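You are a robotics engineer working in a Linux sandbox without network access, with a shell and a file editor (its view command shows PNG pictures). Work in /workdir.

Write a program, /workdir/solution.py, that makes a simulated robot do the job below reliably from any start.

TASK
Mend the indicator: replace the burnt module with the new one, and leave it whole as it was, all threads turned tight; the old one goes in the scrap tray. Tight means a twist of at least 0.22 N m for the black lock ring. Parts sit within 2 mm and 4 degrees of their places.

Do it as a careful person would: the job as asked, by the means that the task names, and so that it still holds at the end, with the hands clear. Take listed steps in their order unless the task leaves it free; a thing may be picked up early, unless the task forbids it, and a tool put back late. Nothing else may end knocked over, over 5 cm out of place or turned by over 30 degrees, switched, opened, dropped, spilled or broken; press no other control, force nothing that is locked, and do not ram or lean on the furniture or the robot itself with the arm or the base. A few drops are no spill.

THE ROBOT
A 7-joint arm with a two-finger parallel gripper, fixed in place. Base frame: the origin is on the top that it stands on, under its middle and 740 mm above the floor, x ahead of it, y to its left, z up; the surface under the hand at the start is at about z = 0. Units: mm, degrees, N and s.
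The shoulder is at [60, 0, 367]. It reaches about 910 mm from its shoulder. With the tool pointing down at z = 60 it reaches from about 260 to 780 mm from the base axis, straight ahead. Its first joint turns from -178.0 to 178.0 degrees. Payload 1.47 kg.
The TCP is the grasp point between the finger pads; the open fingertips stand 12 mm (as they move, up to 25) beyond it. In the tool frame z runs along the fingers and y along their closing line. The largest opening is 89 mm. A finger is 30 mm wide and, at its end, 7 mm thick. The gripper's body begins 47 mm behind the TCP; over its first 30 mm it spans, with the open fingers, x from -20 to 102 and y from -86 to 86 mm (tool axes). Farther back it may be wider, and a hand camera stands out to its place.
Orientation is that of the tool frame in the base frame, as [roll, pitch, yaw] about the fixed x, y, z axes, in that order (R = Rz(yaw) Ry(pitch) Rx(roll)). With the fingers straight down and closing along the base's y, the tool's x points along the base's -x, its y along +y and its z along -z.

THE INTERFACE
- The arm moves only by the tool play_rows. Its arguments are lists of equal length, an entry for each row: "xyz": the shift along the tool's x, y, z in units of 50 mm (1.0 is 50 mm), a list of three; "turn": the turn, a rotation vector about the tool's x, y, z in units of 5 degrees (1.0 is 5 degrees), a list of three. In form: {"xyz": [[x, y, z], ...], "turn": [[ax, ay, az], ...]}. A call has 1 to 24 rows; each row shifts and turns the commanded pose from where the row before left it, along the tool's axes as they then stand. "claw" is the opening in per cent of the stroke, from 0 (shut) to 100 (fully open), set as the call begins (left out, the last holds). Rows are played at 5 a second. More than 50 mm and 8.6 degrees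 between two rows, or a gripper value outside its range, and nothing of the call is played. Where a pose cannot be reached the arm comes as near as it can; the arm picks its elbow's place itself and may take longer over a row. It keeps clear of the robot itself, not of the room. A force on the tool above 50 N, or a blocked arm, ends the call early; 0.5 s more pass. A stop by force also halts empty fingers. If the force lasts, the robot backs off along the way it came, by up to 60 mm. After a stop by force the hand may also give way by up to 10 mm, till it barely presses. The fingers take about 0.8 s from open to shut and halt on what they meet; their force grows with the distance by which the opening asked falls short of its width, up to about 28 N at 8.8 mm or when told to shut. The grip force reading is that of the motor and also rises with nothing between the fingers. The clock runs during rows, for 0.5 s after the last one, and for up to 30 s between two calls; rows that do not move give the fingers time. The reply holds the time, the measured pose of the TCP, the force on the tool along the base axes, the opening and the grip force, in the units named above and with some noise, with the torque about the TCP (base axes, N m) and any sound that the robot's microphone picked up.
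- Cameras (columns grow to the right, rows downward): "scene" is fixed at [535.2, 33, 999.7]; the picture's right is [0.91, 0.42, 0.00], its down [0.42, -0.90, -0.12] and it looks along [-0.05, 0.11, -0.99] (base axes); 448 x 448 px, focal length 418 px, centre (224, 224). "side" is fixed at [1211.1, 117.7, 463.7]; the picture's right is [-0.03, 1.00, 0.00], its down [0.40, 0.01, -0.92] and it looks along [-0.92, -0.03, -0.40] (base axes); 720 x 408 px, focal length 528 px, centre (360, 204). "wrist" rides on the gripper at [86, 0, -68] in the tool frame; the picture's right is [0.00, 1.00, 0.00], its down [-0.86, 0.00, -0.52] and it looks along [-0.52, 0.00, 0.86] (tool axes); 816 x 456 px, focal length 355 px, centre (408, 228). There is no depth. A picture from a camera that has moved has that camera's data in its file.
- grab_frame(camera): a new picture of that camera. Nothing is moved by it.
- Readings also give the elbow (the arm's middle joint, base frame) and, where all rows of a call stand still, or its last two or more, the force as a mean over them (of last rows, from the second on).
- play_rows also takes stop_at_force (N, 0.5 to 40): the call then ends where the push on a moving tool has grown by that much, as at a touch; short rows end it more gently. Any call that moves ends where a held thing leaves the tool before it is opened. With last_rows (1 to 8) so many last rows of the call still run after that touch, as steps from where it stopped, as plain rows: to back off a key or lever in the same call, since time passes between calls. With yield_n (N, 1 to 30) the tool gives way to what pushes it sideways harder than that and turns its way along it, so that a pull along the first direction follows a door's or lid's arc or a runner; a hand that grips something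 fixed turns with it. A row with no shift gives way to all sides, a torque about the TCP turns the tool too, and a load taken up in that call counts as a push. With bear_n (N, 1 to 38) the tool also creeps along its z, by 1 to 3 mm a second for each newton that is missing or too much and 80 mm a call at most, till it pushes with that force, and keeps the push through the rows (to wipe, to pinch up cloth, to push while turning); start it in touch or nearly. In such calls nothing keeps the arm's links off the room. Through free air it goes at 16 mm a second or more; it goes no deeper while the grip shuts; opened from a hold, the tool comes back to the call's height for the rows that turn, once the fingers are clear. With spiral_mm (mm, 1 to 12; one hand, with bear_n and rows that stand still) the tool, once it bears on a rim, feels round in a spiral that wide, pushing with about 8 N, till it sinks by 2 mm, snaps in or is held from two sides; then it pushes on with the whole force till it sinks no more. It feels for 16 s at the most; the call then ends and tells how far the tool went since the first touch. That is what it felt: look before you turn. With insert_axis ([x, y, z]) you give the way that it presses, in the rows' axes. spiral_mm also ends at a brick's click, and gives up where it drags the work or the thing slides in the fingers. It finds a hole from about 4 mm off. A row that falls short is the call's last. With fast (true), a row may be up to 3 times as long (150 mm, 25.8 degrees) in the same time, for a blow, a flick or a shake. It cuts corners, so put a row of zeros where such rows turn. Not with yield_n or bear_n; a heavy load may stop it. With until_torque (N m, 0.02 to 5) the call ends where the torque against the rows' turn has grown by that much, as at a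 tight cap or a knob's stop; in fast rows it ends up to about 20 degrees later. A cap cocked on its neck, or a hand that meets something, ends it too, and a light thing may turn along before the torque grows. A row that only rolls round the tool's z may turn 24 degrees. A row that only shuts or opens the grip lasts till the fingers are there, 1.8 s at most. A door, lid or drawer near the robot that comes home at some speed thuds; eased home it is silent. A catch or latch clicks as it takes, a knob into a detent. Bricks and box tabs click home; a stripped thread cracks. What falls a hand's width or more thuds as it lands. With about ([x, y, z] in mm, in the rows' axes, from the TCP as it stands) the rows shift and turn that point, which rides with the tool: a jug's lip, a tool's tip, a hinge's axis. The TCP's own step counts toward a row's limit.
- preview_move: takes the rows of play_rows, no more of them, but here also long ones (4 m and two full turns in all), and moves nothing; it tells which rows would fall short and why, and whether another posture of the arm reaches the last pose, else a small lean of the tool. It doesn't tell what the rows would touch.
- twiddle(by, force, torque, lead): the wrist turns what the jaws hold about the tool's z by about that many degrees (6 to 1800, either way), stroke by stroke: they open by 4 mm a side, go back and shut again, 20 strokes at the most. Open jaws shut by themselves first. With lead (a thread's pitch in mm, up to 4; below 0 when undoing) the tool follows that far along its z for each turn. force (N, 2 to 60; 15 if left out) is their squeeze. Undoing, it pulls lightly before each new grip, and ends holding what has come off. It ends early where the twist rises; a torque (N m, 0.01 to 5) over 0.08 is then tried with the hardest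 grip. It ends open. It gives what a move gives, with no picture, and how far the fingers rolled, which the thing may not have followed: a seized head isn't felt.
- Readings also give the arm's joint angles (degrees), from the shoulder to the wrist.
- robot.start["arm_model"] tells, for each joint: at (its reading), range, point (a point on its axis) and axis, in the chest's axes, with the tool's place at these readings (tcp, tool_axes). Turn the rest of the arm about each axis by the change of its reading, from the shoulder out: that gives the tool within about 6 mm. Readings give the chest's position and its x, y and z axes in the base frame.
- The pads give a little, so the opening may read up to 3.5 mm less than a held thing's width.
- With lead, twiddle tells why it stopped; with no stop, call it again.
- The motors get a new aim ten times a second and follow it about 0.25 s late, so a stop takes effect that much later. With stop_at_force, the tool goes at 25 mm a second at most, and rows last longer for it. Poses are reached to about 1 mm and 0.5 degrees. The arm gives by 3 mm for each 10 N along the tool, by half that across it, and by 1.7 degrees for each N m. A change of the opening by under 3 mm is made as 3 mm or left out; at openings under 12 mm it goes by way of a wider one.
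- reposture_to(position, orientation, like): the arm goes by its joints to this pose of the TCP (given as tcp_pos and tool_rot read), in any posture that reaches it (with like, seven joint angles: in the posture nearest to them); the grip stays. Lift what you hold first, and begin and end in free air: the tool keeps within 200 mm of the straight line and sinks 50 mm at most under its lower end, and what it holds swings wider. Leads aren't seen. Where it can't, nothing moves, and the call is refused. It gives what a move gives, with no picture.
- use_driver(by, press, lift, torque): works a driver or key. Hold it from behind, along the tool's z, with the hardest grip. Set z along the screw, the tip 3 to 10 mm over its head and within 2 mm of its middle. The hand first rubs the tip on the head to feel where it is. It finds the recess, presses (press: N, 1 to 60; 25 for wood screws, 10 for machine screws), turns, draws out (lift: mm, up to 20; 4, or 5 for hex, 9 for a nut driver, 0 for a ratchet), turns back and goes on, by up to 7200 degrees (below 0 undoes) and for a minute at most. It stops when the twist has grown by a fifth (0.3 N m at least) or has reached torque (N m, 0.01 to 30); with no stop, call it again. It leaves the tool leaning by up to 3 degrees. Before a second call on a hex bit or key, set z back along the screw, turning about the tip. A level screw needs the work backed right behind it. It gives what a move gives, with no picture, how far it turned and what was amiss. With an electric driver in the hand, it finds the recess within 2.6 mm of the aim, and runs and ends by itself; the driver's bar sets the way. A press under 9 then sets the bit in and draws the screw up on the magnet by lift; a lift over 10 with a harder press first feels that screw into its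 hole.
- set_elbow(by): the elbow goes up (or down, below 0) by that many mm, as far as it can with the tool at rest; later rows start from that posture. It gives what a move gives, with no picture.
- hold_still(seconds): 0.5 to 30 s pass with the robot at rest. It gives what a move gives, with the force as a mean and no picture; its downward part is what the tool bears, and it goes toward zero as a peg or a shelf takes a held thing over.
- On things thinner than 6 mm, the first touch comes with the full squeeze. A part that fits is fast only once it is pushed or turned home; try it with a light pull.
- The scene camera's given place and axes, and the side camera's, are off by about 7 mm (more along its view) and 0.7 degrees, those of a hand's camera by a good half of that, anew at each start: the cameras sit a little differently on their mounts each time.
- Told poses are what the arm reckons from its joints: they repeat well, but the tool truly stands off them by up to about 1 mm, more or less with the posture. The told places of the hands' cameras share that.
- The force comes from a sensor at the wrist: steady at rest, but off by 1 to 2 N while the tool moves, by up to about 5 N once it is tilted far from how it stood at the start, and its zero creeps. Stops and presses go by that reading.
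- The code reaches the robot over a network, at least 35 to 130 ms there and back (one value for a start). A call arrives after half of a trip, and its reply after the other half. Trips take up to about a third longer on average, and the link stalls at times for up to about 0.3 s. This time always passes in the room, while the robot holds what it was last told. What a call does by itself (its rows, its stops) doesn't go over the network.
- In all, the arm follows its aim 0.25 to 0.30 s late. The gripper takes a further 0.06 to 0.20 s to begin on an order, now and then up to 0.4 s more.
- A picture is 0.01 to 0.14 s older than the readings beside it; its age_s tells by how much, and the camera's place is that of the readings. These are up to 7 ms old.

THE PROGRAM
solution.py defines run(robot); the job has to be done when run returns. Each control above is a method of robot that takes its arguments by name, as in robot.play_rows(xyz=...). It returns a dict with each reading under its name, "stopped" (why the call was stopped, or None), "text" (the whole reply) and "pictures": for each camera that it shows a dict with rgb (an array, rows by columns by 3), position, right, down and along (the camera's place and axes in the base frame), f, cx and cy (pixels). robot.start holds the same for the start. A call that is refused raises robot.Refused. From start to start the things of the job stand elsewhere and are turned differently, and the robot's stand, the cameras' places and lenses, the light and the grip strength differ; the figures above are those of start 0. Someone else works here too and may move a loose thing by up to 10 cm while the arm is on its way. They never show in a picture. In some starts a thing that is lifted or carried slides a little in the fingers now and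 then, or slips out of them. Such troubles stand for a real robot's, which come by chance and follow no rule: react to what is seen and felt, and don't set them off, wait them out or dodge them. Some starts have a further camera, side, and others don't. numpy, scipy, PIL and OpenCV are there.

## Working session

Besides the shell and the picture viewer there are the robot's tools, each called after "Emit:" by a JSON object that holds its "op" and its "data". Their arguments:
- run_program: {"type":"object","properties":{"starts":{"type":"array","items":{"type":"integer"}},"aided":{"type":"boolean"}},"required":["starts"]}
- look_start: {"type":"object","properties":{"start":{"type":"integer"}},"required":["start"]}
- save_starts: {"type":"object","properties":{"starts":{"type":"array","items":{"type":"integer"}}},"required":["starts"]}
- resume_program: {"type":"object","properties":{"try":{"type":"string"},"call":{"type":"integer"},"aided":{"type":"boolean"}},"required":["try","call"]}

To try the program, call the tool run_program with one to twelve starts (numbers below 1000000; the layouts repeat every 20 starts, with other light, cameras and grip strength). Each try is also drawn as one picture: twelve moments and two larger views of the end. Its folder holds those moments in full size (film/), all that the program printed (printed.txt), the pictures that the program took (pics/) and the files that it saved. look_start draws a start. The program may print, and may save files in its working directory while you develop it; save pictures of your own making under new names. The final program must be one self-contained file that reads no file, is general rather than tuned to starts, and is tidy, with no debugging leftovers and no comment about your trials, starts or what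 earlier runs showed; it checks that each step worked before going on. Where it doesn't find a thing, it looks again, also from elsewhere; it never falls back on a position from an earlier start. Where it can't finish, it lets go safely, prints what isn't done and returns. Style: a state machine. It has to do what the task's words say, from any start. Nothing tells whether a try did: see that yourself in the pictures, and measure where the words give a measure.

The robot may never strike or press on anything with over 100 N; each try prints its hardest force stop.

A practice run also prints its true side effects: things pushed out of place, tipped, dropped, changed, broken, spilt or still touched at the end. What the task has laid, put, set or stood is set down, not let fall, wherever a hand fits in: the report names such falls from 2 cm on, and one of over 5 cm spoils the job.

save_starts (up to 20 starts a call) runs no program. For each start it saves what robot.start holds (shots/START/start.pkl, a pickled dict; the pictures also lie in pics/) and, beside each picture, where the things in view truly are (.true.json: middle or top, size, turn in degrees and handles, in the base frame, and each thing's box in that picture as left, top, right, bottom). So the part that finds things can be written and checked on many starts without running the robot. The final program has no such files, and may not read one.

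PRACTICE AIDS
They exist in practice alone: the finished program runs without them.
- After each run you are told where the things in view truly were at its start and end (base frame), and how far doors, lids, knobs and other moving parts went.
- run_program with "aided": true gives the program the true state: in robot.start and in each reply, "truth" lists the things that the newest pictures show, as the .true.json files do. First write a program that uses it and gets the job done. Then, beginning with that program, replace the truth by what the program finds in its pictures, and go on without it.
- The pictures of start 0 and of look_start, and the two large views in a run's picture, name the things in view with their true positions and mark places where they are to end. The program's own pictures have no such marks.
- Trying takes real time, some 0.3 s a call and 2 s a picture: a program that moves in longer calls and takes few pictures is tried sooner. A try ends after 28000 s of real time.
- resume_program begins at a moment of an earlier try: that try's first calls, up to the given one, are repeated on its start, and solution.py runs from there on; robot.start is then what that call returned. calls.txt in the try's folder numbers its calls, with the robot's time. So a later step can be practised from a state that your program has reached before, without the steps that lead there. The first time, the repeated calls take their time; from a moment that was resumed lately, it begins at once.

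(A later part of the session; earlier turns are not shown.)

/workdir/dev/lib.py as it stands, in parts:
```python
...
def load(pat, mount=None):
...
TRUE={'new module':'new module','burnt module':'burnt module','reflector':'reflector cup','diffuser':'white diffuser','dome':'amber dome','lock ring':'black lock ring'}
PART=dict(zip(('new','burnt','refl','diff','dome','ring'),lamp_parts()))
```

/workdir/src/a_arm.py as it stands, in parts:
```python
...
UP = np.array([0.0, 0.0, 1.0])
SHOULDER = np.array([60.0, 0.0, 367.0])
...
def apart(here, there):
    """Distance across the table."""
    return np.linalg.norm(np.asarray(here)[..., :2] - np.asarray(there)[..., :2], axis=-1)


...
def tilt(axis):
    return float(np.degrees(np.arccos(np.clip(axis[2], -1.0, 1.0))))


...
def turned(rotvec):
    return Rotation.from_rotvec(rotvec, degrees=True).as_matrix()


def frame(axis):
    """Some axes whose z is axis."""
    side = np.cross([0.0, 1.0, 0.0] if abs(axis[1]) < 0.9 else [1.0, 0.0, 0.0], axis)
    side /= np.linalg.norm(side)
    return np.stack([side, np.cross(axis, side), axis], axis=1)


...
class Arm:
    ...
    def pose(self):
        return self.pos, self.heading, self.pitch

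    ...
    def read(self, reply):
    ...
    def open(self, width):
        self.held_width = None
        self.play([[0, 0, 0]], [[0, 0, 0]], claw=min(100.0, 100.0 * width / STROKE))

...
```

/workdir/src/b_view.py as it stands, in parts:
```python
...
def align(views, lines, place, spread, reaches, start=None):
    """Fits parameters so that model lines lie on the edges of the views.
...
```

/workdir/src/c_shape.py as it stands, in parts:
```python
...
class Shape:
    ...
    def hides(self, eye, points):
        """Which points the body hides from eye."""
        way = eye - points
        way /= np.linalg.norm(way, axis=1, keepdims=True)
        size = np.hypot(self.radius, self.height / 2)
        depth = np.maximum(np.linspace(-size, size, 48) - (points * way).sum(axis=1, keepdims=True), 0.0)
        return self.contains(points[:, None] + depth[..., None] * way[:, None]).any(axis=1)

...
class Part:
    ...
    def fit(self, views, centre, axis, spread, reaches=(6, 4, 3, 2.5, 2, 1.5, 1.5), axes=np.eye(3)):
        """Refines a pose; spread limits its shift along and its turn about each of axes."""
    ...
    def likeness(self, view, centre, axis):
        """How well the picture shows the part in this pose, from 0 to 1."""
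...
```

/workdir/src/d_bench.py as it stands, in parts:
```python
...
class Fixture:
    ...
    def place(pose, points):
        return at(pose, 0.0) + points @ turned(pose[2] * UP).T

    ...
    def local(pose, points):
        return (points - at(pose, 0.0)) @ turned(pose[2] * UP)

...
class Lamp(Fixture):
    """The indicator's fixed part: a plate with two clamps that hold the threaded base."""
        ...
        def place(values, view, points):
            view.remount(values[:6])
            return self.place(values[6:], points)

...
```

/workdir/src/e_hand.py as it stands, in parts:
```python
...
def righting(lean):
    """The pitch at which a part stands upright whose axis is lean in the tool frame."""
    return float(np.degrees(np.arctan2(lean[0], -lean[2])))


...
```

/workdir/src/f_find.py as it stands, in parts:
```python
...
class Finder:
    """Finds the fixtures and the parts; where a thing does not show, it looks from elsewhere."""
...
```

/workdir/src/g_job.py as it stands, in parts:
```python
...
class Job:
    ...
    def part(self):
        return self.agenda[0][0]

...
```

View /tmp/a.png

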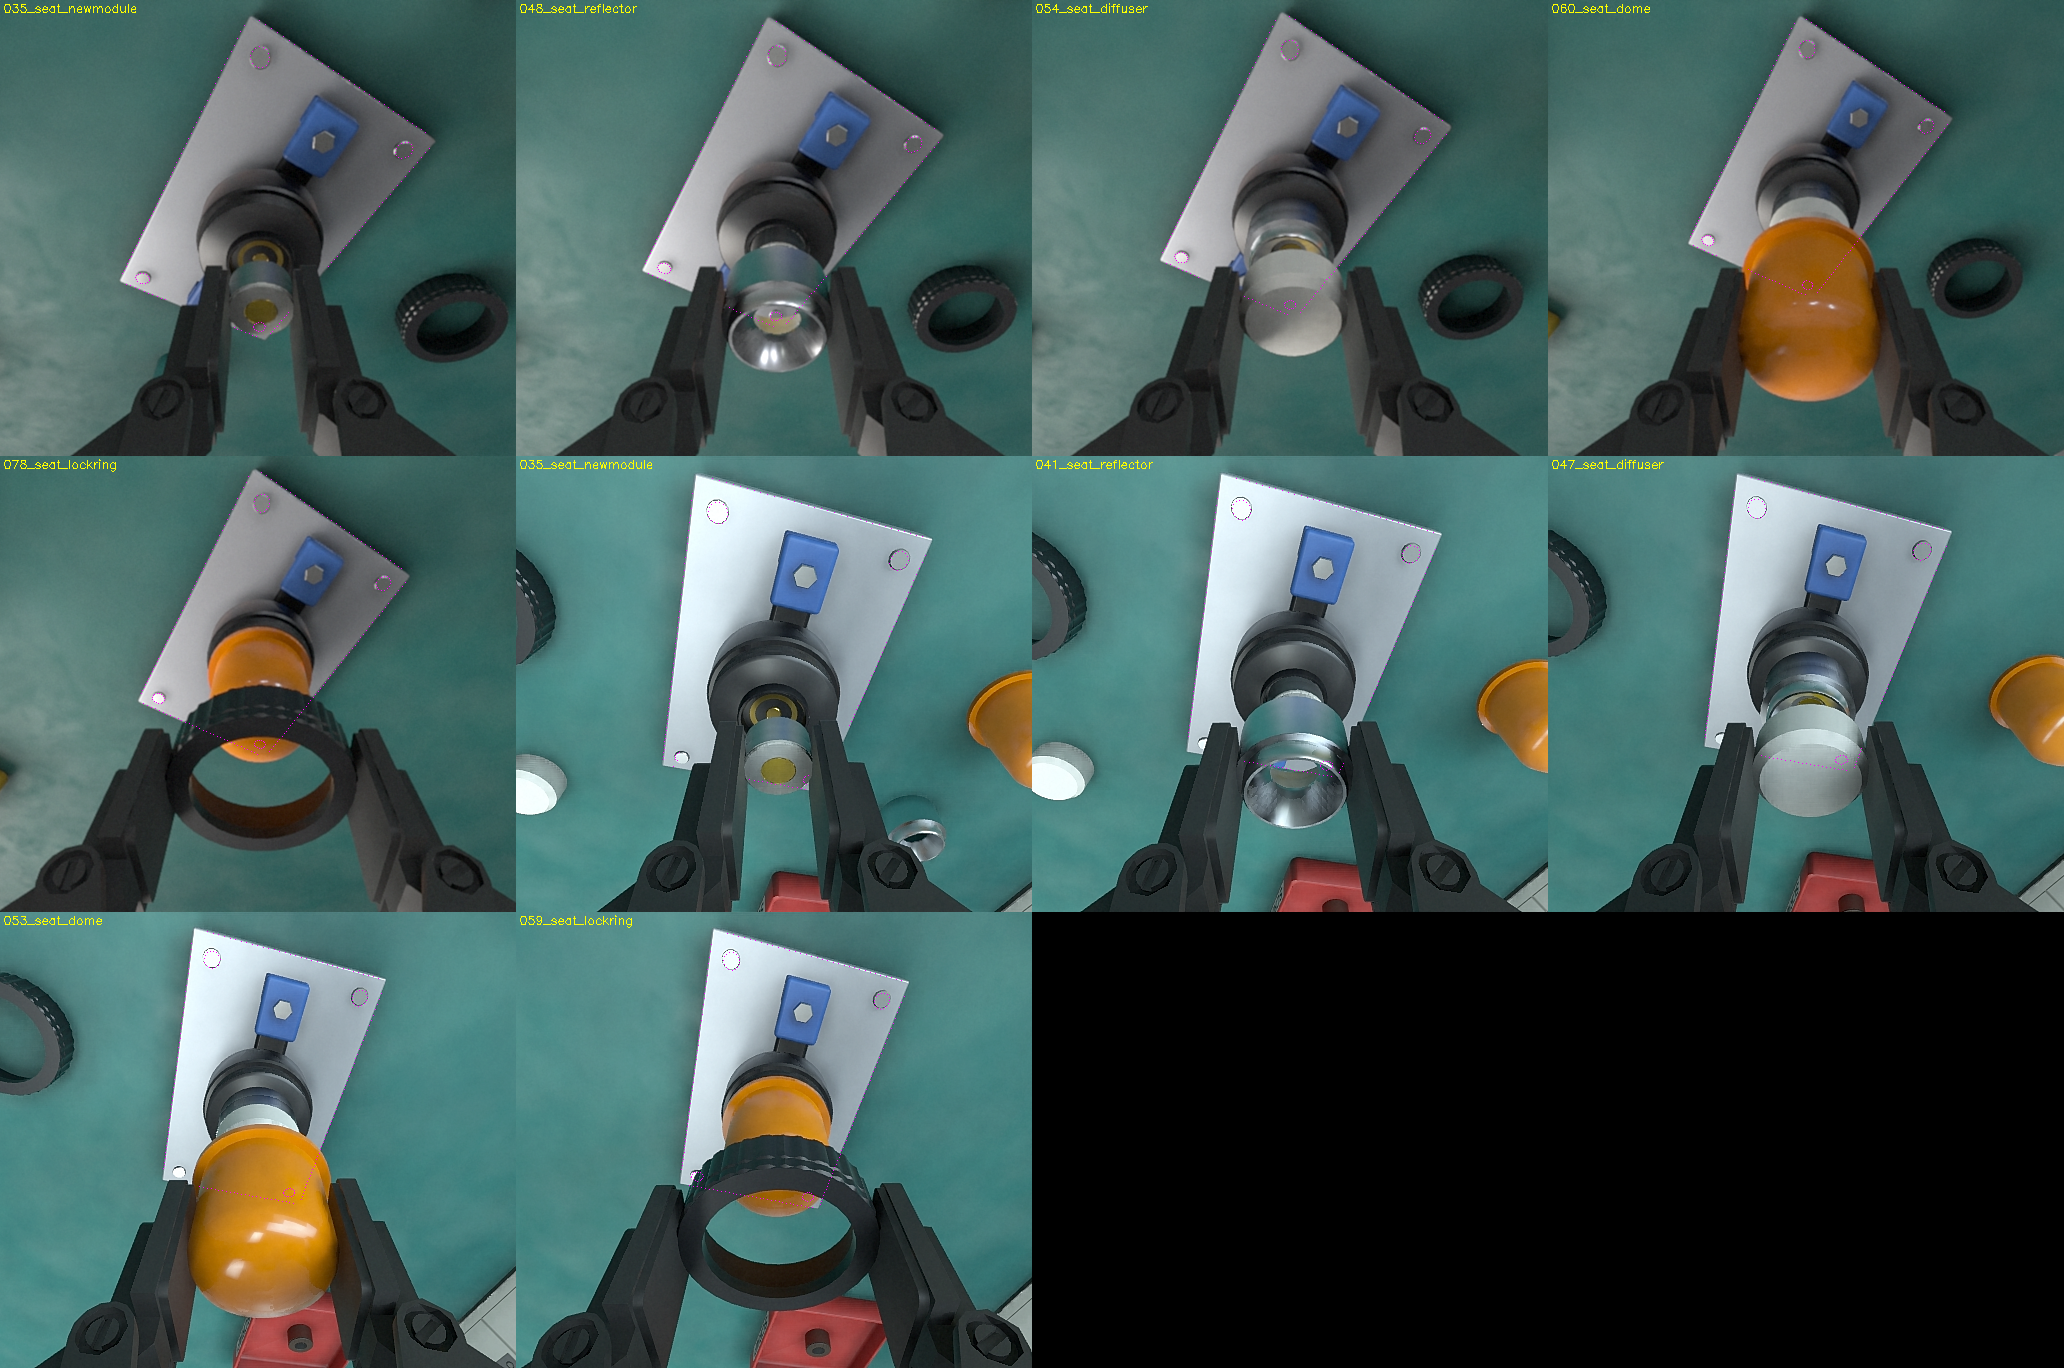

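```bash
cd /workdir && cat > dev/t4.py <<'E'
exec(open('/workdir/dev/lib.py').read())
import collections
TL={20:(450,70),22:(450,-30),43:(550,70),26:(550,120),27:(500,120),28:(450,70),29:(280,450),31:(450,-30),32:(515.6,-120.2),33:(500,-230),36:(550,20),59:(350,-80)}
def plate_fit(L,v,part,c,ax):
    def lines(values,_):
        eye=L.local(values,v.eye); stack=L.STACK.height/2*UP
        clear=~L.STACK.hides(eye-stack,L.plate[0]-stack)
        axes=frame(ax)
        clear&=~part.shape.hides((v.eye-c)@axes,(L.place(values,L.plate[0])-c)@axes)
        return L.plate[0][clear],L.plate[1][clear]
    return align([v],lines,lambda values,_,p:L.place(values,p),(2,2,0.3),(4,3,2,2,1.5),L.pose)
R=collections.defaultdict(list)
for s in TL:
  for f in sorted(glob.glob(f'runs/021_start{s}/shot_*seat*.pkl')):
    v=load(f)[0]; name,c,ax=v.d['held']; part=[p for p in PART.values() if p.name==name][0]
    t=v.truth.get(TRUE[name])
    if not t or t['tilt']>0 or tilt(ax)>1.2: continue
    L=Lamp(PART['dome']); L.pose=v.d['lamp']
    p=plate_fit(L,v,part,c,ax)
    true=np.array(t['centre'][:2])-TL[s]; rot=v.hand[1][:2,:2]*[1,-1]
    e0=((c[:2]-L.pose[:2])-true)@rot; e1=((c[:2]-p[:2])-true)@rot
    R[name].append((s,*e0,*e1)); print(s,v.label,'lamp shift',(p-L.pose),'err old',e0,'new',e1)
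for k,a in R.items():
    a=np.array(a); m=np.array([a[a[:,0]==s].mean(0) for s in np.unique(a[:,0])])[:,1:]
    print(k,len(a),'mean',m.mean(0),'sd',m.std(0))
E
python3 dev/t4.py
```

```text
20 037_seat_newmodule lamp shift [-0.05 -0.26  0.01] err old [-1.01  0.06] new [-0.92  0.31]
20 038_seat_newmodule lamp shift [-0.09 -0.08  0.04] err old [-0.77  0.09] new [-0.66  0.15]
20 040_seat_newmodule lamp shift [-0.19 -0.05  0.05] err old [-1.03 -0.16] new [-0.84 -0.14]
20 046_seat_reflector lamp shift [-0.28 -0.01  0.01] err old [-0.7   0.46] new [-0.43  0.42]
20 052_seat_diffuser lamp shift [0.11 0.   0.05] err old [-0.43  0.48] new [-0.53  0.5 ]
20 062_seat_dome lamp shift [ 0.19 -0.14 -0.01] err old [-0.55 -0.27] new [-0.71 -0.11]
20 067_seat_dome lamp shift [ 0.08 -0.15 -0.02] err old [-1.2  -0.31] new [-1.25 -0.15]
20 068_seat_dome lamp shift [ 0.06 -0.2  -0.01] err old [-1.51 -0.35] new [-1.53 -0.15]
20 069_seat_dome lamp shift [-0.03 -0.18 -0.04] err old [-1.97 -0.07] new [-1.91  0.1 ]
22 035_seat_newmodule lamp shift [ 0.23 -0.24  0.06] err old [-1.54  0.49] new [-1.79  0.71]
22 041_seat_reflector lamp shift [ 0.11 -0.29  0.11] err old [-0.98  0.33] new [-1.11  0.61]
22 047_seat_diffuser lamp shift [-0.04 -0.09  0.11] err old [-0.94  0.03] new [-0.91  0.13]
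22 053_seat_dome lamp shift [-0.01 -0.32  0.1 ] err old [-0.52  0.05] new [-0.54  0.37]
22 059_seat_lockring lamp shift [-0.   -0.22  0.08] err old [-1.36 -0.06] new [-1.38  0.17]
43 035_seat_newmodule lamp shift [ 0.38 -0.03  0.14] err old [-0.5   0.08] new [-0.87  0.16]
43 047_seat_diffuser lamp shift [ 0.24 -0.2   0.13] err old [0.06 0.16] new [-0.15  0.4 ]
43 053_seat_dome lamp shift [ 0.37 -0.15  0.09] err old [0.01 0.47] new [-0.34  0.67]
43 059_seat_lockring lamp shift [ 0.45 -0.32  0.09] err old [-0.6 -0.1] new [-1.    0.28]
26 041_seat_reflector lamp shift [ 0.27 -0.09  0.13] err old [-0.12  0.18] new [-0.36  0.33]
26 047_seat_diffuser lamp shift [ 0.13 -0.13  0.11] err old [-0.08 -0.08] new [-0.17  0.08]
26 053_seat_dome lamp shift [ 0.32 -0.16  0.08] err old [-0.43 -0.42] new [-0.7  -0.19]
26 059_seat_lockring lamp shift [0.38 0.05 0.11] err old [-0.1  -0.33] new [-0.48 -0.28]
27 033_seat_newmodule lamp shift [ 0.05 -0.01  0.14] err old [-1.55  0.44] new [-1.6   0.47]
27 039_seat_reflector lamp shift [ 0.14 -0.01  0.12] err old [-0.57  0.02] new [-0.7   0.06]
27 045_seat_diffuser lamp shift [0.16 0.06 0.12] err old [0.16 0.06] new [-0.01  0.04]
27 051_seat_dome lamp shift [ 0.13 -0.05  0.08] err old [-0.97  0.03] new [-1.09  0.11]
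27 057_seat_lockring lamp shift [ 0.14 -0.01  0.11] err old [-0.9   0.72] new [-1.03  0.77]
28 035_seat_newmodule lamp shift [ 0.37 -0.06  0.04] err old [-0.16 -0.05] new [-0.51  0.08]
28 041_seat_reflector lamp shift [ 0.14 -0.11 -0.02] err old [-0.53  0.11] new [-0.64  0.24]
28 053_seat_dome lamp shift [ 0.02 -0.04  0.04] err old [-0.02  0.03] new [-0.04  0.07]
28 059_seat_lockring lamp shift [0.24 0.08 0.05] err old [-0.87  0.52] new [-1.12  0.49]
29 035_seat_newmodule lamp shift [-0.04 -0.08  0.09] err old [-1.03  0.04] new [-0.94  0.04]
29 036_seat_newmodule lamp shift [0.05 0.1  0.09] err old [-1.2   0.18] new [-1.31  0.17]
29 037_seat_newmodule lamp shift [-0.06  0.05  0.07] err old [-0.89 -0.45] new [-0.91 -0.52]
29 038_seat_newmodule lamp shift [ 0.03 -0.19  0.08] err old [-1.16  0.31] new [-1.    0.42]
29 044_seat_reflector lamp shift [0.13 0.01 0.1 ] err old [ 0.69 -0.4 ] new [ 0.62 -0.29]
29 050_seat_diffuser lamp shift [-0.15 -0.    0.03] err old [-0.62  0.3 ] new [-0.56  0.17]
29 056_seat_dome lamp shift [-0.03  0.17  0.05] err old [-0.11  0.51] new [-0.25  0.41]
29 062_seat_lockring lamp shift [-0.08  0.16  0.03] err old [-0.09 -0.11] new [-0.19 -0.25]
31 035_seat_newmodule lamp shift [-0.18  0.28  0.01] err old [0.34 0.09] new [ 0.54 -0.18]
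31 041_seat_reflector lamp shift [-0.13  0.13  0.01] err old [-0.2   0.28] new [-0.06  0.16]
31 047_seat_diffuser lamp shift [-0.15  0.2  -0.06] err old [-0.42 -0.11] new [-0.25 -0.31]
31 053_seat_dome lamp shift [ 0.1  -0.1  -0.06] err old [-0.26 -0.54] new [-0.37 -0.45]
31 060_seat_dome lamp shift [ 0.26 -0.04 -0.02] err old [-0.9  -0.71] new [-1.17 -0.69]
31 065_seat_dome lamp shift [ 0.06 -0.13 -0.02] err old [ 0.34 -0.42] new [ 0.27 -0.3 ]
31 071_seat_lockring lamp shift [ 0.12 -0.05 -0.03] err old [ 0.25 -0.02] new [0.13 0.02]
32 035_seat_newmodule lamp shift [-0.26 -0.17 -0.04] err old [-0.32 -0.66] new [-0.11 -0.43]
32 048_seat_reflector lamp shift [-0.1  -0.2  -0.02] err old [-0.38 -0.36] new [-0.33 -0.15]
32 054_seat_diffuser lamp shift [-0.23 -0.14 -0.04] err old [-0.96 -0.34] new [-0.77 -0.15]
32 060_seat_dome lamp shift [-0.41 -0.2  -0.05] err old [-1.65 -0.61] new [-1.3  -0.31]
32 061_seat_dome lamp shift [-0.07  0.09 -0.02] err old [-1.34 -0.21] new [-1.25 -0.27]
32 062_seat_dome lamp shift [-0.07 -0.04 -0.04] err old [-0.72 -0.44] new [-0.66 -0.39]
32 063_seat_dome lamp shift [-0.12 -0.03 -0.03] err old [-0.84  0.04] new [-0.74  0.1 ]
32 064_seat_dome lamp shift [-0.19  0.04 -0.03] err old [-0.75 -0.75] new [-0.55 -0.74]
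32 065_seat_dome lamp shift [ 0.05  0.09 -0.07] err old [-0.43 -0.3 ] new [-0.45 -0.4 ]
32 066_seat_dome lamp shift [-0.19 -0.15 -0.02] err old [-0.45 -0.61] new [-0.31 -0.42]
32 067_seat_dome lamp shift [-0.05 -0.   -0.03] err old [-1.29 -0.5 ] new [-1.24 -0.48]
32 072_seat_dome lamp shift [ 0.13 -0.21 -0.04] err old [-0.34 -0.44] new [-0.52 -0.27]
32 078_seat_lockring lamp shift [-0.31  0.08 -0.04] err old [-0.84  0.12] new [-0.52  0.12]
33 039_seat_newmodule lamp shift [ 0.08 -0.41  0.01] err old [-0.6  -0.46] new [-0.86 -0.13]
33 045_seat_reflector lamp shift [ 0.11 -0.01  0.02] err old [-0.26  0.59] new [-0.36  0.55]
33 051_seat_diffuser lamp shift [-0.  -0.3 -0. ] err old [ 0.15 -0.1 ] new [0.02 0.17]
33 057_seat_dome lamp shift [ 0.24  0.01 -0.02] err old [-0.68  0.02] new [-0.89 -0.1 ]
33 072_seat_lockring lamp shift [ 0.61 -0.27 -0.03] err old [-0.4  -0.02] new [-1.06 -0.06]
36 039_seat_newmodule lamp shift [ 0.49 -0.04  0.06] err old [-0.79  0.68] new [-1.28  0.74]
36 048_seat_reflector lamp shift [ 0.02 -0.02  0.06] err old [-0.18  0.68] new [-0.21  0.7 ]
36 054_seat_diffuser lamp shift [0.05 0.07 0.08] err old [0.23 0.11] new [0.18 0.05]
36 060_seat_dome lamp shift [0.13 0.19 0.05] err old [-0.35 -0.03] new [-0.49 -0.22]
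36 066_seat_lockring lamp shift [0.14 0.22 0.05] err old [-0.26  0.35] new [-0.41  0.13]
new module 15 mean [-0.71  0.06 -0.83  0.16] sd [0.57 0.39 0.65 0.36]
reflector 10 mean [-0.32  0.19 -0.36  0.26] sd [0.42 0.35 0.43 0.31]
diffuser 10 mean [-0.28  0.05 -0.32  0.11] sd [0.43 0.22 0.34 0.22]
dome 24 mean [-0.5  -0.05 -0.63  0.02] sd [0.4  0.33 0.37 0.33]
lock ring 10 mean [-0.52  0.11 -0.71  0.14] sd [0.46 0.31 0.46 0.3 ]
```

```bash
cd /workdir && cat > dev/t5.py <<'E'
exec(open('/workdir/dev/lib.py').read())
import collections
TL={20:(450,70),22:(450,-30),43:(550,70),26:(550,120),27:(500,120),28:(450,70),29:(280,450),31:(450,-30),32:(515.56,-120.2),33:(500,-230),36:(550,20),59:(350,-80)}
R=collections.defaultdict(list)
for s in TL:
  fs=sorted(glob.glob(f'runs/021_start{s}/shot_*.pkl'))
  for k,f in enumerate(fs):
    if '_seat_' in f and '_pick_' in fs[k-1] and '_locate_' in fs[k-2] and '_locate_' in fs[k-3]:
        a,b,g,v=[load(x)[0] for x in fs[k-3:k+1]]
        name=v.d['held'][0]; part=[p for p in PART.values() if p.name==name][0]
        t=v.truth.get(TRUE[name])
        if not t or t['tilt']>0: continue
        for p in PART.values(): p.centre=None
        c0,ax=g.d['parts'][name]
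        if tilt(ax)>0.01: continue
        est={}
        est['A']=part.fit([g],c0,UP,Finder.FLAT,(4,3,2.5,2,1.5,1.5))[0]
        est['B']=c0
        est['C']=part.fit([a,b],c0,UP,(2,2,2,.01,.01,.01),(3,2.5,2,1.5,1.5))[0]
        est['D']=part.fit([a,b,g],c0,UP,(2,2,2,.01,.01,.01),(3,2.5,2,1.5,1.5))[0]
        est['E']=part.fit([g],est['C'],UP,Finder.FLAT,(4,3,2.5,2,1.5,1.5))[0]
        est['F']=part.fit([g],c0,UP,(2,2,2,.01,.01,.01),(4,3,2.5,2,1.5,1.5))[0]
        true=np.array(t['centre'][:2])-TL[s]; rot=v.hand[1][:2,:2]*[1,-1]
        row=[]
        for key,c in est.items():
            off=(c-g.hand[0])@g.hand[1]; h=v.hand[0]+v.hand[1]@off
            row.append((((h[:2]-v.d['lamp'][:2])-true)@rot)[0])
        R[name].append(row+[est['C'][2]-c0[2],est['F'][2]-c0[2]]); print(s,name,np.array(R[name][-1]),'r %.0f'%apart(c0,SHOULDER))
for k,a in R.items():
    a=np.array(a); print(k,len(a),'mean',a.mean(0),'sd',a.std(0))
a=np.vstack(list(R.values())); print('all',a.mean(0),a.std(0))
E
python3 dev/t5.py
```

```text
20 new module [-0.99 -0.27  0.   -0.   -0.38 -1.57  0.87 -0.62] r 626
20 reflector [-0.71 -0.61 -0.61 -0.61 -0.7  -1.33  0.03 -0.72] r 401
20 diffuser [-0.42 -0.59 -0.45 -0.45 -0.13 -0.91  0.36 -0.54] r 534
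20 dome [-0.55 -0.5  -0.57 -0.45 -0.61 -0.98 -0.11 -0.82] r 416
22 new module [-1.53 -0.97 -0.72 -0.66 -0.97 -1.49  0.52  0.06] r 618
22 reflector [-0.98 -0.53 -0.47 -0.29 -0.88 -0.24  0.09  0.71] r 518
22 diffuser [-0.94 -0.47 -0.54 -0.53 -1.1  -0.66 -0.18  0.28] r 522
22 dome [-0.52 -0.37 -0.36 -0.33  0.07 -0.44  1.03  0.13] r 418
22 lock ring [-1.56 -0.73 -0.56 -0.59 -1.   -0.52  0.32  0.71] r 406
43 new module [-0.5  -0.01  0.56  0.57  0.1  -1.09  0.88 -0.69] r 672
43 diffuser [ 0.06 -0.22 -0.14 -0.21  0.24 -0.02  0.19 -0.08] r 532
43 dome [ 0.02  0.16  0.24 -0.14  0.14 -0.1   0.11 -0.13] r 444
43 lock ring [-0.6  -0.12 -0.2  -0.16 -0.85 -0.38 -0.22  0.19] r 529
26 reflector [-0.03  0.46  0.55  0.56  0.18  0.53  0.22  0.59] r 401
26 diffuser [-0.08 -0.05 -0.06 -0.07 -0.09  0.03 -0.02  0.12] r 450
26 dome [-0.43 -0.4  -0.34 -0.42 -0.29 -0.37  0.2   0.07] r 490
26 lock ring [-0.05  0.24  0.43  0.51 -0.15  0.62  0.37  0.92] r 550
27 new module [-1.55 -0.87 -0.51 -0.48 -1.16 -1.96  0.53 -0.41] r 635
27 reflector [-0.56 -0.21 -0.08 -0.09 -0.37 -0.59  0.18 -0.02] r 401
27 diffuser [ 0.16  0.42  0.53  0.55  0.35 -0.08  0.19 -0.22] r 604
27 dome [-0.98 -0.99 -0.99 -0.9  -0.97 -1.6   0.01 -0.71] r 585
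27 lock ring [-0.9   0.01 -0.01 -0.02 -0.95 -0.91 -0.04 -0.01] r 492
28 new module [-0.16  0.53  0.71  0.69  0.33 -0.48  0.75 -0.33] r 534
28 reflector [-0.52  0.05 -0.04  0.07 -0.79 -0.53 -0.27  0.  ] r 594
28 dome [-0.02  0.17  0.18  0.05  0.   -0.15  0.03 -0.17] r 535
28 lock ring [-0.87 -0.7  -0.59 -0.48 -0.79 -0.26  0.24  0.69] r 437
29 new module [-1.04  0.28  0.44  0.43 -0.3  -1.41  1.03 -0.42] r 693
29 reflector [ 0.69  0.67  0.65  0.66  0.65  0.22 -0.04 -0.57] r 390
29 diffuser [-0.62 -0.77 -0.82 -0.81 -0.76 -0.87 -0.15 -0.27] r 402
29 dome [-0.1   0.57  0.56  0.49 -0.05 -0.33  0.1  -0.36] r 569
29 lock ring [-0.09  0.13  0.   -0.11 -0.5  -0.47 -0.41 -0.38] r 460
31 new module [ 0.32  0.17  0.56  0.55  0.4  -1.23  0.94 -1.45] r 574
31 reflector [-0.19  0.24  0.39  0.07  0.87 -0.38  1.35 -0.18] r 442
31 diffuser [-0.42  0.21  0.25  0.23 -0.28 -1.11  0.2  -0.87] r 516
31 dome [-0.26  0.27  0.27  0.23 -0.26 -0.97  0.01 -1.34] r 533
31 dome [ 0.34  0.64  0.69  0.67  0.42 -0.34  0.16 -1.32] r 509
31 lock ring [ 0.3   0.02 -0.04  0.05 -0.   -0.93 -0.21 -1.12] r 402
32 new module [-1.29 -0.51 -0.27 -0.29 -0.9  -2.54  0.5  -1.92] r 440
32 reflector [-0.22 -0.15 -0.01 -0.09  0.16 -0.94  0.39 -0.73] r 352
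32 diffuser [-0.99 -1.23 -1.13 -1.14 -0.67 -1.92  0.41 -1.16] r 587
32 dome [-1.69 -1.33 -1.35 -1.37 -1.82 -2.15 -0.29 -0.91] r 539
32 dome [-0.4  -0.26 -0.25 -0.38 -0.4  -1.05  0.   -1.3 ] r 539
32 lock ring [-0.87 -1.19 -1.53 -1.68 -1.91 -2.16 -0.62 -0.82] r 417
33 new module [-0.61  0.09  0.24  0.27 -0.25 -1.    0.57 -0.41] r 554
33 reflector [-0.26 -0.21 -0.48 -0.35 -0.79 -0.5  -0.54 -0.25] r 602
33 diffuser [ 0.15  0.33  0.26  0.25 -0.09  0.04 -0.23 -0.1 ] r 599
33 dome [-0.68 -0.48 -0.43 -0.54 -0.28 -0.9   0.75 -0.32] r 553
33 lock ring [-0.4   0.24  0.24  0.16 -0.11  0.02  0.26  0.37] r 464
36 new module [-0.79  0.27  0.27  0.24  0.02 -1.02  1.05 -0.25] r 623
36 reflector [-0.17 -0.05  0.16  0.2   0.18 -0.14  0.3   0.03] r 498
36 diffuser [ 0.23  0.04  0.21  0.07  0.54 -0.15  0.41 -0.4 ] r 594
36 dome [-0.34 -0.12 -0.13 -0.42 -0.37 -0.69 -0.04 -0.58] r 406
36 lock ring [-0.26  0.12  0.13  0.1  -0.21 -0.19  0.04  0.06] r 513
new module 10 mean [-0.81 -0.13  0.13  0.13 -0.31 -1.38  0.76 -0.64] sd [0.57 0.48 0.46 0.45 0.52 0.54 0.21 0.57]
reflector 10 mean [-0.3  -0.03  0.01  0.01 -0.15 -0.39  0.17 -0.11] sd [0.43 0.38 0.42 0.37 0.61 0.51 0.47 0.47]
diffuser 10 mean [-0.29 -0.23 -0.19 -0.21 -0.2  -0.57  0.12 -0.32] sd [0.44 0.5  0.51 0.5  0.49 0.61 0.23 0.42]
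dome 13 mean [-0.43 -0.2  -0.19 -0.27 -0.34 -0.78  0.15 -0.6 ] sd [0.49 0.55 0.56 0.53 0.55 0.57 0.34 0.5 ]
lock ring 10 mean [-0.53 -0.2  -0.21 -0.22 -0.65 -0.52 -0.03  0.06] sd [0.51 0.47 0.53 0.57 0.55 0.69 0.32 0.64]
all [-0.47 -0.16 -0.1  -0.12 -0.33 -0.73  0.23 -0.34] [0.52 0.49 0.52 0.51 0.57 0.68 0.42 0.59]
```

```bash
cd /workdir && cat > dev/t6.py <<'E'
exec(open('/workdir/dev/lib.py').read())
from multiprocessing import Pool
def search(part,view,centre,axis,bonus=0.08):
    rot=view.hand[1]
    base=part.likeness(view, centre, axis)
    best=(-1,)
    for sink, turn in product((0.0, 3.0, 6.0, 10.0), (0.0, -8.0, 8.0, -16.0, 16.0)):
        pose = part.fit([view], centre - sink * UP, turned(turn * rot[:, 1]) @ axis, Finder.HELD, axes=rot)
        best = max(best, (part.likeness(view, *pose) - 0.002 * (sink + abs(turn)), *pose), key=first)
    return base,best
def one(s):
  out=[]
  fs=sorted(glob.glob(f'runs/{s}/shot_*.pkl'))
  for k,f in enumerate(fs):
    if re.search('_(seat|park|scrap)_',f) and '_pick_' in fs[k-1]:
        g=load(fs[k-1])[0]
        j=k
        name=load(f)[0].d['held'][0]; part=[p for p in PART.values() if p.name==name][0]
        for p in PART.values(): p.centre,p.axis=g.d['parts'][p.name]
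        c0,ax=g.d['parts'][name]; part.centre=None
        pos,rot,_=g.hand
        c0=c0-((c0-pos)@rot[:,1])*rot[:,1]
        l0=part.likeness(g,c0,ax)
        c1,a1=part.fit([g],c0,ax,Finder.HELD,axes=rot); l1=part.likeness(g,c1,a1)
        off0,off1,lean0,lean1=(c0-pos)@rot,(c1-pos)@rot,ax@rot,a1@rot
        out.append('%s %s grip like %.2f>%.2f d %s lean %.1f'%(s,g.label,l0,l1,off1-off0,righting(lean1)-righting(lean0)))
        while j<len(fs) and re.search('_(seat|park|scrap)_',fs[j]):
            v=load(fs[j])[0]; j+=1
            if not v.d['held']: continue
            for p in PART.values(): p.centre,p.axis=v.d['parts'][p.name]
            pos,rot,_=v.hand
            base,(l2,c2,a2)=search(part,v,pos+rot@off1,rot@lean1)
            t=v.truth.get(TRUE[name]); tr=t and ((np.array(t['centre'])-pos)@rot-off0, t['tilt'], 'p %.0f'%tilt(-rot[:,2]))
            out.append('      %s %.2f>%.2f d %s lean %.1f  T %s %s'%(v.label,base,l2,(c2-pos)@rot-off1,righting(a2@rot)-righting(lean1),tr,'<<<<' if l2>base+0.08 else ''))
  return out
import re
if __name__=='__main__':
    with Pool(os.cpu_count()) as P:
        for o in P.map(one,[os.path.basename(d) for d in sorted(glob.glob('runs/021_start*'))]): print('\n'.join(o))
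E
nproc; time OMP_NUM_THREADS=1 python3 dev/t6.py > /tmp/t6.txt; grep -c . /tmp/t6.txt; grep -B1 "<<<<" /tmp/t6.txt | cut -c1-170
```

```text
2
265
      029_scrap_burntmodule 0.56>0.64 d [-0.46  0.16  0.05] lean -3.2  T (array([-0.29, -0.28, -0.66]), 10, 'p 10') 
      030_scrap_burntmodule 0.58>0.68 d [-0.45  0.06  0.1 ] lean 1.1  T (array([ 0.36, -0.19, -0.26]), 10, 'p 10') <<<<
--
021_start26 026_pick_burntmodule grip like 0.48>0.65 d [ 0.31 -0.22 -1.25] lean 0.7
      027_scrap_burntmodule 0.23>0.80 d [-0.94  0.05  3.39] lean 0.9  T (array([ 1.37, -0.11,  1.91]), 0, 'p 0') <<<<
      028_scrap_burntmodule 0.25>0.80 d [-0.8   0.04  3.25] lean 0.8  T (array([ 1.12, -0.27,  1.8 ]), 0, 'p 0') <<<<
--
021_start27 024_pick_burntmodule grip like 0.41>0.51 d [-0.17  0.15 -0.21] lean 0.0
      025_scrap_burntmodule 0.56>0.67 d [-1.24  0.07  0.52] lean -2.7  T (array([-0.73,  0.52, -0.8 ]), 0, 'p 0') <<<<
--
021_start32 026_pick_burntmodule grip like 0.42>0.45 d [-0.13  0.17  0.43] lean 0.5
      027_scrap_burntmodule 0.32>0.75 d [-2.65 -0.02  4.62] lean -0.3  T (array([-0.33, -0.1 ,  2.44]), 9, 'p 10') <<<<
      028_scrap_burntmodule 0.17>0.76 d [-1.6  -0.    4.72] lean -0.6  T (array([-0.04, -0.14,  3.7 ]), 1, 'p 0') <<<<
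real	0m34.163s
user	1m5.788s
sys	0m0.551s
```

```bash
cd /workdir && grep -A3 "burntmodule grip" /tmp/t6.txt | grep -E "burnt" | cut -c1-150; echo; grep -v burnt /tmp/t6.txt | awk '{print}' | cut -c1-140 | sed -n 1,70p
```

```text
021_start20 028_pick_burntmodule grip like 0.52>0.52 d [-0.3  -0.14  0.41] lean 0.1
      029_scrap_burntmodule 0.56>0.64 d [-0.46  0.16  0.05] lean -3.2  T (array([-0.29, -0.28, -0.66]), 10, 'p 10') 
      030_scrap_burntmodule 0.58>0.68 d [-0.45  0.06  0.1 ] lean 1.1  T (array([ 0.36, -0.19, -0.26]), 10, 'p 10') <<<<
021_start22 026_pick_burntmodule grip like 0.56>0.66 d [-0.34  0.17 -0.42] lean 1.0
      027_scrap_burntmodule 0.71>0.76 d [-0.9   0.03  0.44] lean -2.7  T (array([-0.58,  0.53, -0.4 ]), 1, 'p 0') 
      028_scrap_burntmodule 0.73>0.74 d [-0.69  0.    0.49] lean 0.5  T (array([-0.67,  0.24, -0.3 ]), 1, 'p 0') 
021_start26 026_pick_burntmodule grip like 0.48>0.65 d [ 0.31 -0.22 -1.25] lean 0.7
      027_scrap_burntmodule 0.23>0.80 d [-0.94  0.05  3.39] lean 0.9  T (array([ 1.37, -0.11,  1.91]), 0, 'p 0') <<<<
      028_scrap_burntmodule 0.25>0.80 d [-0.8   0.04  3.25] lean 0.8  T (array([ 1.12, -0.27,  1.8 ]), 0, 'p 0') <<<<
021_start27 024_pick_burntmodule grip like 0.41>0.51 d [-0.17  0.15 -0.21] lean 0.0
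      025_scrap_burntmodule 0.56>0.67 d [-1.24  0.07  0.52] lean -2.7  T (array([-0.73,  0.52, -0.8 ]), 0, 'p 0') <<<<
      026_scrap_burntmodule 0.63>0.66 d [-0.22  0.04  0.08] lean 0.2  T (array([-0.41,  0.33, -0.3 ]), 0, 'p 0') 
021_start28 026_pick_burntmodule grip like 0.63>0.66 d [-0.15 -0.18 -0.28] lean 0.9
      027_scrap_burntmodule 0.70>0.73 d [-0.75  0.04  0.63] lean 0.7  T (array([ 1.04,  0.18, -0.11]), 10, 'p 10') 
      028_scrap_burntmodule 0.71>0.77 d [-0.76  0.09  0.16] lean 2.3  T (array([ 0.51,  0.54, -0.31]), 10, 'p 10') 
021_start29 026_pick_burntmodule grip like 0.52>0.51 d [-0.41 -0.16  0.41] lean 0.4
      027_scrap_burntmodule 0.49>0.53 d [-1.23 -0.1   0.71] lean -2.7  T (array([ 0.03, -0.54, -0.6 ]), 0, 'p 0') 
      028_scrap_burntmodule 0.53>0.58 d [-1.16 -0.04  0.9 ] lean 1.2  T (array([ 0.03,  0.12, -0.6 ]), 0, 'p 0') 
021_start31 026_pick_burntmodule grip like 0.56>0.60 d [0.05 0.27 0.04] lean 0.0
      027_scrap_burntmodule 0.63>0.64 d [-0.59  0.22  0.65] lean 0.4  T (array([ 0.68,  0.1 , -0.7 ]), 0, 'p 0') 
      028_scrap_burntmodule 0.68>0.69 d [-0.6   0.16  0.75] lean 0.0  T (array([0.74, 0.65, 0.1 ]), 0, 'p 0') 
021_start32 026_pick_burntmodule grip like 0.42>0.45 d [-0.13  0.17  0.43] lean 0.5
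      027_scrap_burntmodule 0.32>0.75 d [-2.65 -0.02  4.62] lean -0.3  T (array([-0.33, -0.1 ,  2.44]), 9, 'p 10') <<<<
      028_scrap_burntmodule 0.17>0.76 d [-1.6  -0.    4.72] lean -0.6  T (array([-0.04, -0.14,  3.7 ]), 1, 'p 0') <<<<
021_start33 026_pick_burntmodule grip like 0.62>0.70 d [-0.19  0.05 -0.35] lean 0.9
      027_scrap_burntmodule 0.69>0.70 d [-0.75  0.07  0.7 ] lean 0.3  T (array([ 0.51,  0.48, -0.9 ]), 0, 'p 0') 
      028_scrap_burntmodule 0.72>0.73 d [-0.62  0.06  0.58] lean 0.2  T (array([ 0.56,  0.4 , -0.5 ]), 0, 'p 0') 
021_start36 026_pick_burntmodule grip like 0.60>0.62 d [-0.29 -0.1   0.07] lean 0.5
      027_scrap_burntmodule 0.66>0.68 d [-0.46 -0.02  0.35] lean 0.3  T (array([-0.55,  0.04, -0.2 ]), 0, 'p 0') 
      028_scrap_burntmodule 0.73>0.73 d [-0.81  0.04  0.66] lean 0.5  T (array([ 0.17, -0.27, -0.4 ]), 0, 'p 0') 
021_start43 026_pick_burntmodule grip like 0.51>0.54 d [-0.04  0.11 -0.12] lean 0.4
      027_scrap_burntmodule 0.61>0.66 d [-0.39  0.12  0.04] lean -3.3  T (array([ 0.24,  0.27, -0.5 ]), 0, 'p 0') 
      028_scrap_burntmodule 0.68>0.69 d [-0.24  0.06  0.19] lean 0.3  T (array([-0.1 , -0.14, -0.5 ]), 0, 'p 0') 
021_start59 026_pick_burntmodule grip like 0.61>0.66 d [-0.41  0.06 -0.12] lean 1.1
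      027_scrap_burntmodule 0.67>0.74 d [-0.88  0.1   0.59] lean 0.9  T (array([ 0.14,  0.43, -0.64]), 10, 'p 10') 
      028_scrap_burntmodule 0.78>0.78 d [-1.41  0.07  0.93] lean -3.1  T (array([ 0.5 ,  0.59, -0.1 ]), 0, 'p 0') 

021_start20 013_pick_dome grip like 0.78>0.79 d [-0.8   0.08  0.78] lean -1.2
      014_park_dome 0.80>0.85 d [ 0.16  0.01 -0.06] lean 1.3  T (array([-0.88,  0.44,  0.29]), 0, 'p 0') 
021_start20 019_pick_diffuser grip like 0.60>0.71 d [-0.2   0.05  0.88] lean -0.4
      020_park_diffuser 0.80>0.80 d [-0.62 -0.05  0.46] lean 0.5  T (array([-0.48,  0.15,  0.35]), 0, 'p 0') 
021_start20 023_pick_reflector grip like 0.71>0.75 d [-1.63  0.21  1.15] lean 0.6
      024_park_reflector 0.76>0.73 d [-0.09  0.03  0.06] lean 0.1  T (array([-0.48, -0.09, -0.2 ]), 0, 'p 0') 
021_start20 036_pick_newmodule grip like 0.64>0.73 d [-0.84 -0.05  0.14] lean -1.4
      037_seat_newmodule 0.67>0.68 d [-0.14  0.05  0.22] lean -0.2  T (array([-0.24, -0.15, -0.3 ]), 0, 'p 0') 
      038_seat_newmodule 0.65>0.68 d [-0.24  0.09  0.3 ] lean -0.4  T (array([-0.49, -0.12, -0.5 ]), 0, 'p 0') 
      039_seat_newmodule 0.67>0.68 d [-0.22  0.01  0.28] lean -0.6  T (array([-0.37, -0.27, -0.1 ]), 1, 'p 0') 
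      040_seat_newmodule 0.67>0.68 d [-0.16  0.05  0.21] lean -0.5  T (array([-0.22, -0.37, -0.3 ]), 0, 'p 0') 
021_start20 045_pick_reflector grip like 0.75>0.75 d [-0.58 -0.02  0.63] lean -0.2
      046_seat_reflector 0.79>0.80 d [-0.48  0.04  0.35] lean 0.4  T (array([ 0.09,  0.2 , -0.  ]), 0, 'p 0') 
021_start20 051_pick_diffuser grip like 0.80>0.80 d [-0.35 -0.05  0.56] lean 0.0
      052_seat_diffuser 0.71>0.73 d [-0.16  0.03  0.1 ] lean -0.0  T (array([ 0.08,  0.2 , -0.85]), 0, 'p 0') 
021_start20 057_pick_dome grip like 0.46>0.75 d [-0.51  0.05  1.57] lean -3.3
      058_park_dome 0.79>0.84 d [-0.15 -0.01 -0.1 ] lean 2.0  T (array([ 0.09, -0.02, -0.32]), 1, 'p 10') 
021_start20 061_pick_dome grip like 0.91>0.92 d [-0.53  0.05  0.8 ] lean -0.3
      062_seat_dome 0.83>0.88 d [-0.63 -0.    0.65] lean 2.2  T (array([-0.02, -0.39,  0.4 ]), 0, 'p 0') 
      063_seat_dome 0.79>0.83 d [-0.52  0.02  0.6 ] lean 2.9  T (array([-0.28,  0.04,  0.32]), 2, 'p 2') 
      064_seat_dome 0.78>0.82 d [-0.4   0.03  0.55] lean 3.6  T (array([-0.02,  0.16, -0.28]), 1, 'p 2') 
      065_seat_dome 0.78>0.83 d [-0.76 -0.01  0.53] lean 1.9  T (array([0.14, 0.26, 0.12]), 1, 'p 2') 
      066_seat_dome 0.78>0.85 d [-0.64  0.02  0.53] lean 2.7  T (array([ 0.23,  0.11, -0.26]), 1, 'p 2') 
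      067_seat_dome 0.78>0.83 d [-0.52  0.03  0.47] lean 3.3  T (array([-0.43, -0.5 , -0.19]), 0, 'p 2') 
      068_seat_dome 0.78>0.85 d [-0.71 -0.03  0.47] lean 2.4  T (array([-0.11, -0.55, -0.48]), 0, 'p 2') 
      069_seat_dome 0.76>0.83 d [-0.75 -0.    0.49] lean 2.2  T (array([ 0.32, -0.27,  0.34]), 0, 'p 2') 
021_start20 077_pick_lockring grip like 0.54>0.60 d [-0.97 -0.01  0.61] lean -0.2
      078_seat_lockring 0.74>0.74 d [-0.2   0.04  0.11] lean 0.6  T (array([-0.68,  0.21,  0.1 ]), 1, 'p 0') 
021_start22 013_pick_dome grip like 0.87>0.89 d [-0.44  0.11 -0.07] lean -0.7
      014_park_dome 0.90>0.91 d [0.1  0.13 0.05] lean 1.4  T (array([-0.11, -0.69,  0.1 ]), 0, 'p 0') 
021_start22 017_pick_diffuser grip like 0.71>0.73 d [-0.12  0.16  0.19] lean 0.2
      018_park_diffuser 0.82>0.82 d [-0.22  0.03  0.13] lean 0.2  T (array([-0.83, -0.22,  0.75]), 0, 'p 0') 
021_start22 021_pick_reflector grip like 0.77>0.78 d [ 0.46  0.13 -0.46] lean 0.0
      022_park_reflector 0.80>0.80 d [ 0.14  0.04 -0.1 ] lean -0.1  T (array([ 0.13, -0.33,  0.2 ]), 0, 'p 0') 
021_start22 034_pick_newmodule grip like 0.68>0.81 d [-0.51  0.18 -0.01] lean 1.2
      035_seat_newmodule 0.75>0.76 d [ 0.39  0.01 -0.46] lean -2.5  T (array([ 0.4 ,  0.27, -1.  ]), 0, 'p 0') 
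021_start22 040_pick_reflector grip like 0.66>0.74 d [ 0.32  0.11 -0.73] lean -0.1
      041_seat_reflector 0.77>0.77 d [-0.    0.04  0.04] lean -0.0  T (array([-0.04, -0.16, -0.2 ]), 0, 'p 0') 
021_start22 046_pick_diffuser grip like 0.84>0.87 d [-0.33  0.21 -0.19] lean 0.2
      047_seat_diffuser 0.81>0.82 d [-0.13 -0.04  0.12] lean 0.1  T (array([-0.1 , -0.18, -0.55]), 0, 'p 0') 
021_start22 052_pick_dome grip like 0.87>0.88 d [-0.21  0.13 -0.17] lean -1.3
      053_seat_dome 0.86>0.86 d [0.02 0.02 0.33] lean 2.9  T (array([-0.2 , -0.16,  0.1 ]), 0, 'p 0') 
021_start22 058_pick_lockring grip like 0.55>0.67 d [ 0.18  0.19 -0.67] lean 0.0
      059_seat_lockring 0.77>0.77 d [-0.11  0.02  0.07] lean 0.2  T (array([ 0.16, -0.19, -0.3 ]), 0, 'p 0') 
021_start26 013_pick_dome grip like 0.93>0.89 d [ 0.21 -0.1  -0.24] lean -0.7
      014_park_dome 0.90>0.89 d [-0.1  -0.01  0.11] lean 0.3  T (array([1.13, 0.92, 0.01]), 0, 'p 0') 
021_start26 017_pick_diffuser grip like 0.64>0.64 d [-0.19 -0.24  0.09] lean 0.1
      018_park_diffuser 0.73>0.75 d [-0.29  0.02  0.21] lean 0.4  T (array([0.72, 1.29, 0.15]), 0, 'p 0') 
021_start26 021_pick_reflector grip like 0.58>0.77 d [-0.24 -0.21 -0.41] lean -0.2
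      022_park_reflector 0.76>0.76 d [ 0.05  0.03 -0.04] lean -0.1  T (array([0.27, 0.35, 0.4 ]), 0, 'p 0') 
021_start26 034_pick_newmodule grip like 0.53>0.85 d [-0.79 -0.24 -0.25] lean 1.0
      035_seat_newmodule 0.75>0.76 d [-0.23 -0.06  0.2 ] lean -0.3  T (array([ 0.54,  0.33, -0.2 ]), 1, 'p 0') 
021_start26 040_pick_reflector grip like 0.59>0.71 d [ 0.2  -0.15 -0.67] lean -0.4
      041_seat_reflector 0.78>0.77 d [ 0.06 -0.07 -0.05] lean -0.0  T (array([ 0.39,  1.27, -0.1 ]), 0, 'p 0') 
021_start26 046_pick_diffuser grip like 0.74>0.74 d [-0.17 -0.23  0.08] lean 0.4
      047_seat_diffuser 0.78>0.79 d [-0.03  0.02  0.01] lean 0.0  T (array([ 0.9 ,  0.65, -0.35]), 0, 'p 0') 
021_start26 052_pick_dome grip like 0.95>0.89 d [-0.02 -0.11 -0.05] lean -0.2
      053_seat_dome 0.83>0.83 d [-0.19  0.01  0.14] lean -0.1  T (array([1.25, 0.46, 0.3 ]), 0, 'p 0') 
021_start26 058_pick_lockring grip like 0.52>0.66 d [ 0.27 -0.23 -0.83] lean 0.1
      059_seat_lockring 0.81>0.81 d [-0.04 -0.04  0.05] lean 0.2  T (array([ 0.61,  0.54, -0.2 ]), 0, 'p 0') 
021_start27 015_pick_diffuser grip like 0.66>0.67 d [-0.3   0.08  0.28] lean -0.2
      016_park_diffuser 0.70>0.70 d [-0.48  0.01  0.36] lean 0.3  T (array([-0.86,  0.63,  0.56]), 0, 'p 0') 
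021_start27 019_pick_reflector grip like 0.68>0.74 d [-0.97  0.02  0.56] lean 0.4
      020_park_reflector 0.71>0.70 d [ 0.05  0.01 -0.03] lean -0.1  T (array([-1.05,  0.87, -0.3 ]), 0, 'p 0') 
021_start27 032_pick_newmodule grip like 0.70>0.80 d [-0.56  0.11 -0.14] lean -1.6
      033_seat_newmodule 0.68>0.67 d [ 0.05  0.01 -0.04] lean 0.7  T (array([ 0.27,  0.58, -0.2 ]), 0, 'p 0') 
021_start27 038_pick_reflector grip like 0.64>0.70 d [-0.35  0.04 -0.01] lean 0.0
      039_seat_reflector 0.74>0.74 d [-0.22 -0.03  0.18] lean 0.1  T (array([-0.39,  0.  , -0.3 ]), 0, 'p 0') 
021_start27 044_pick_diffuser grip like 0.83>0.86 d [-0.54  0.08  0.24] lean 0.1
      045_seat_diffuser 0.72>0.72 d [-0.17  0.01  0.12] lean 0.1  T (array([-1.03,  0.06,  0.05]), 0, 'p 0') 
```

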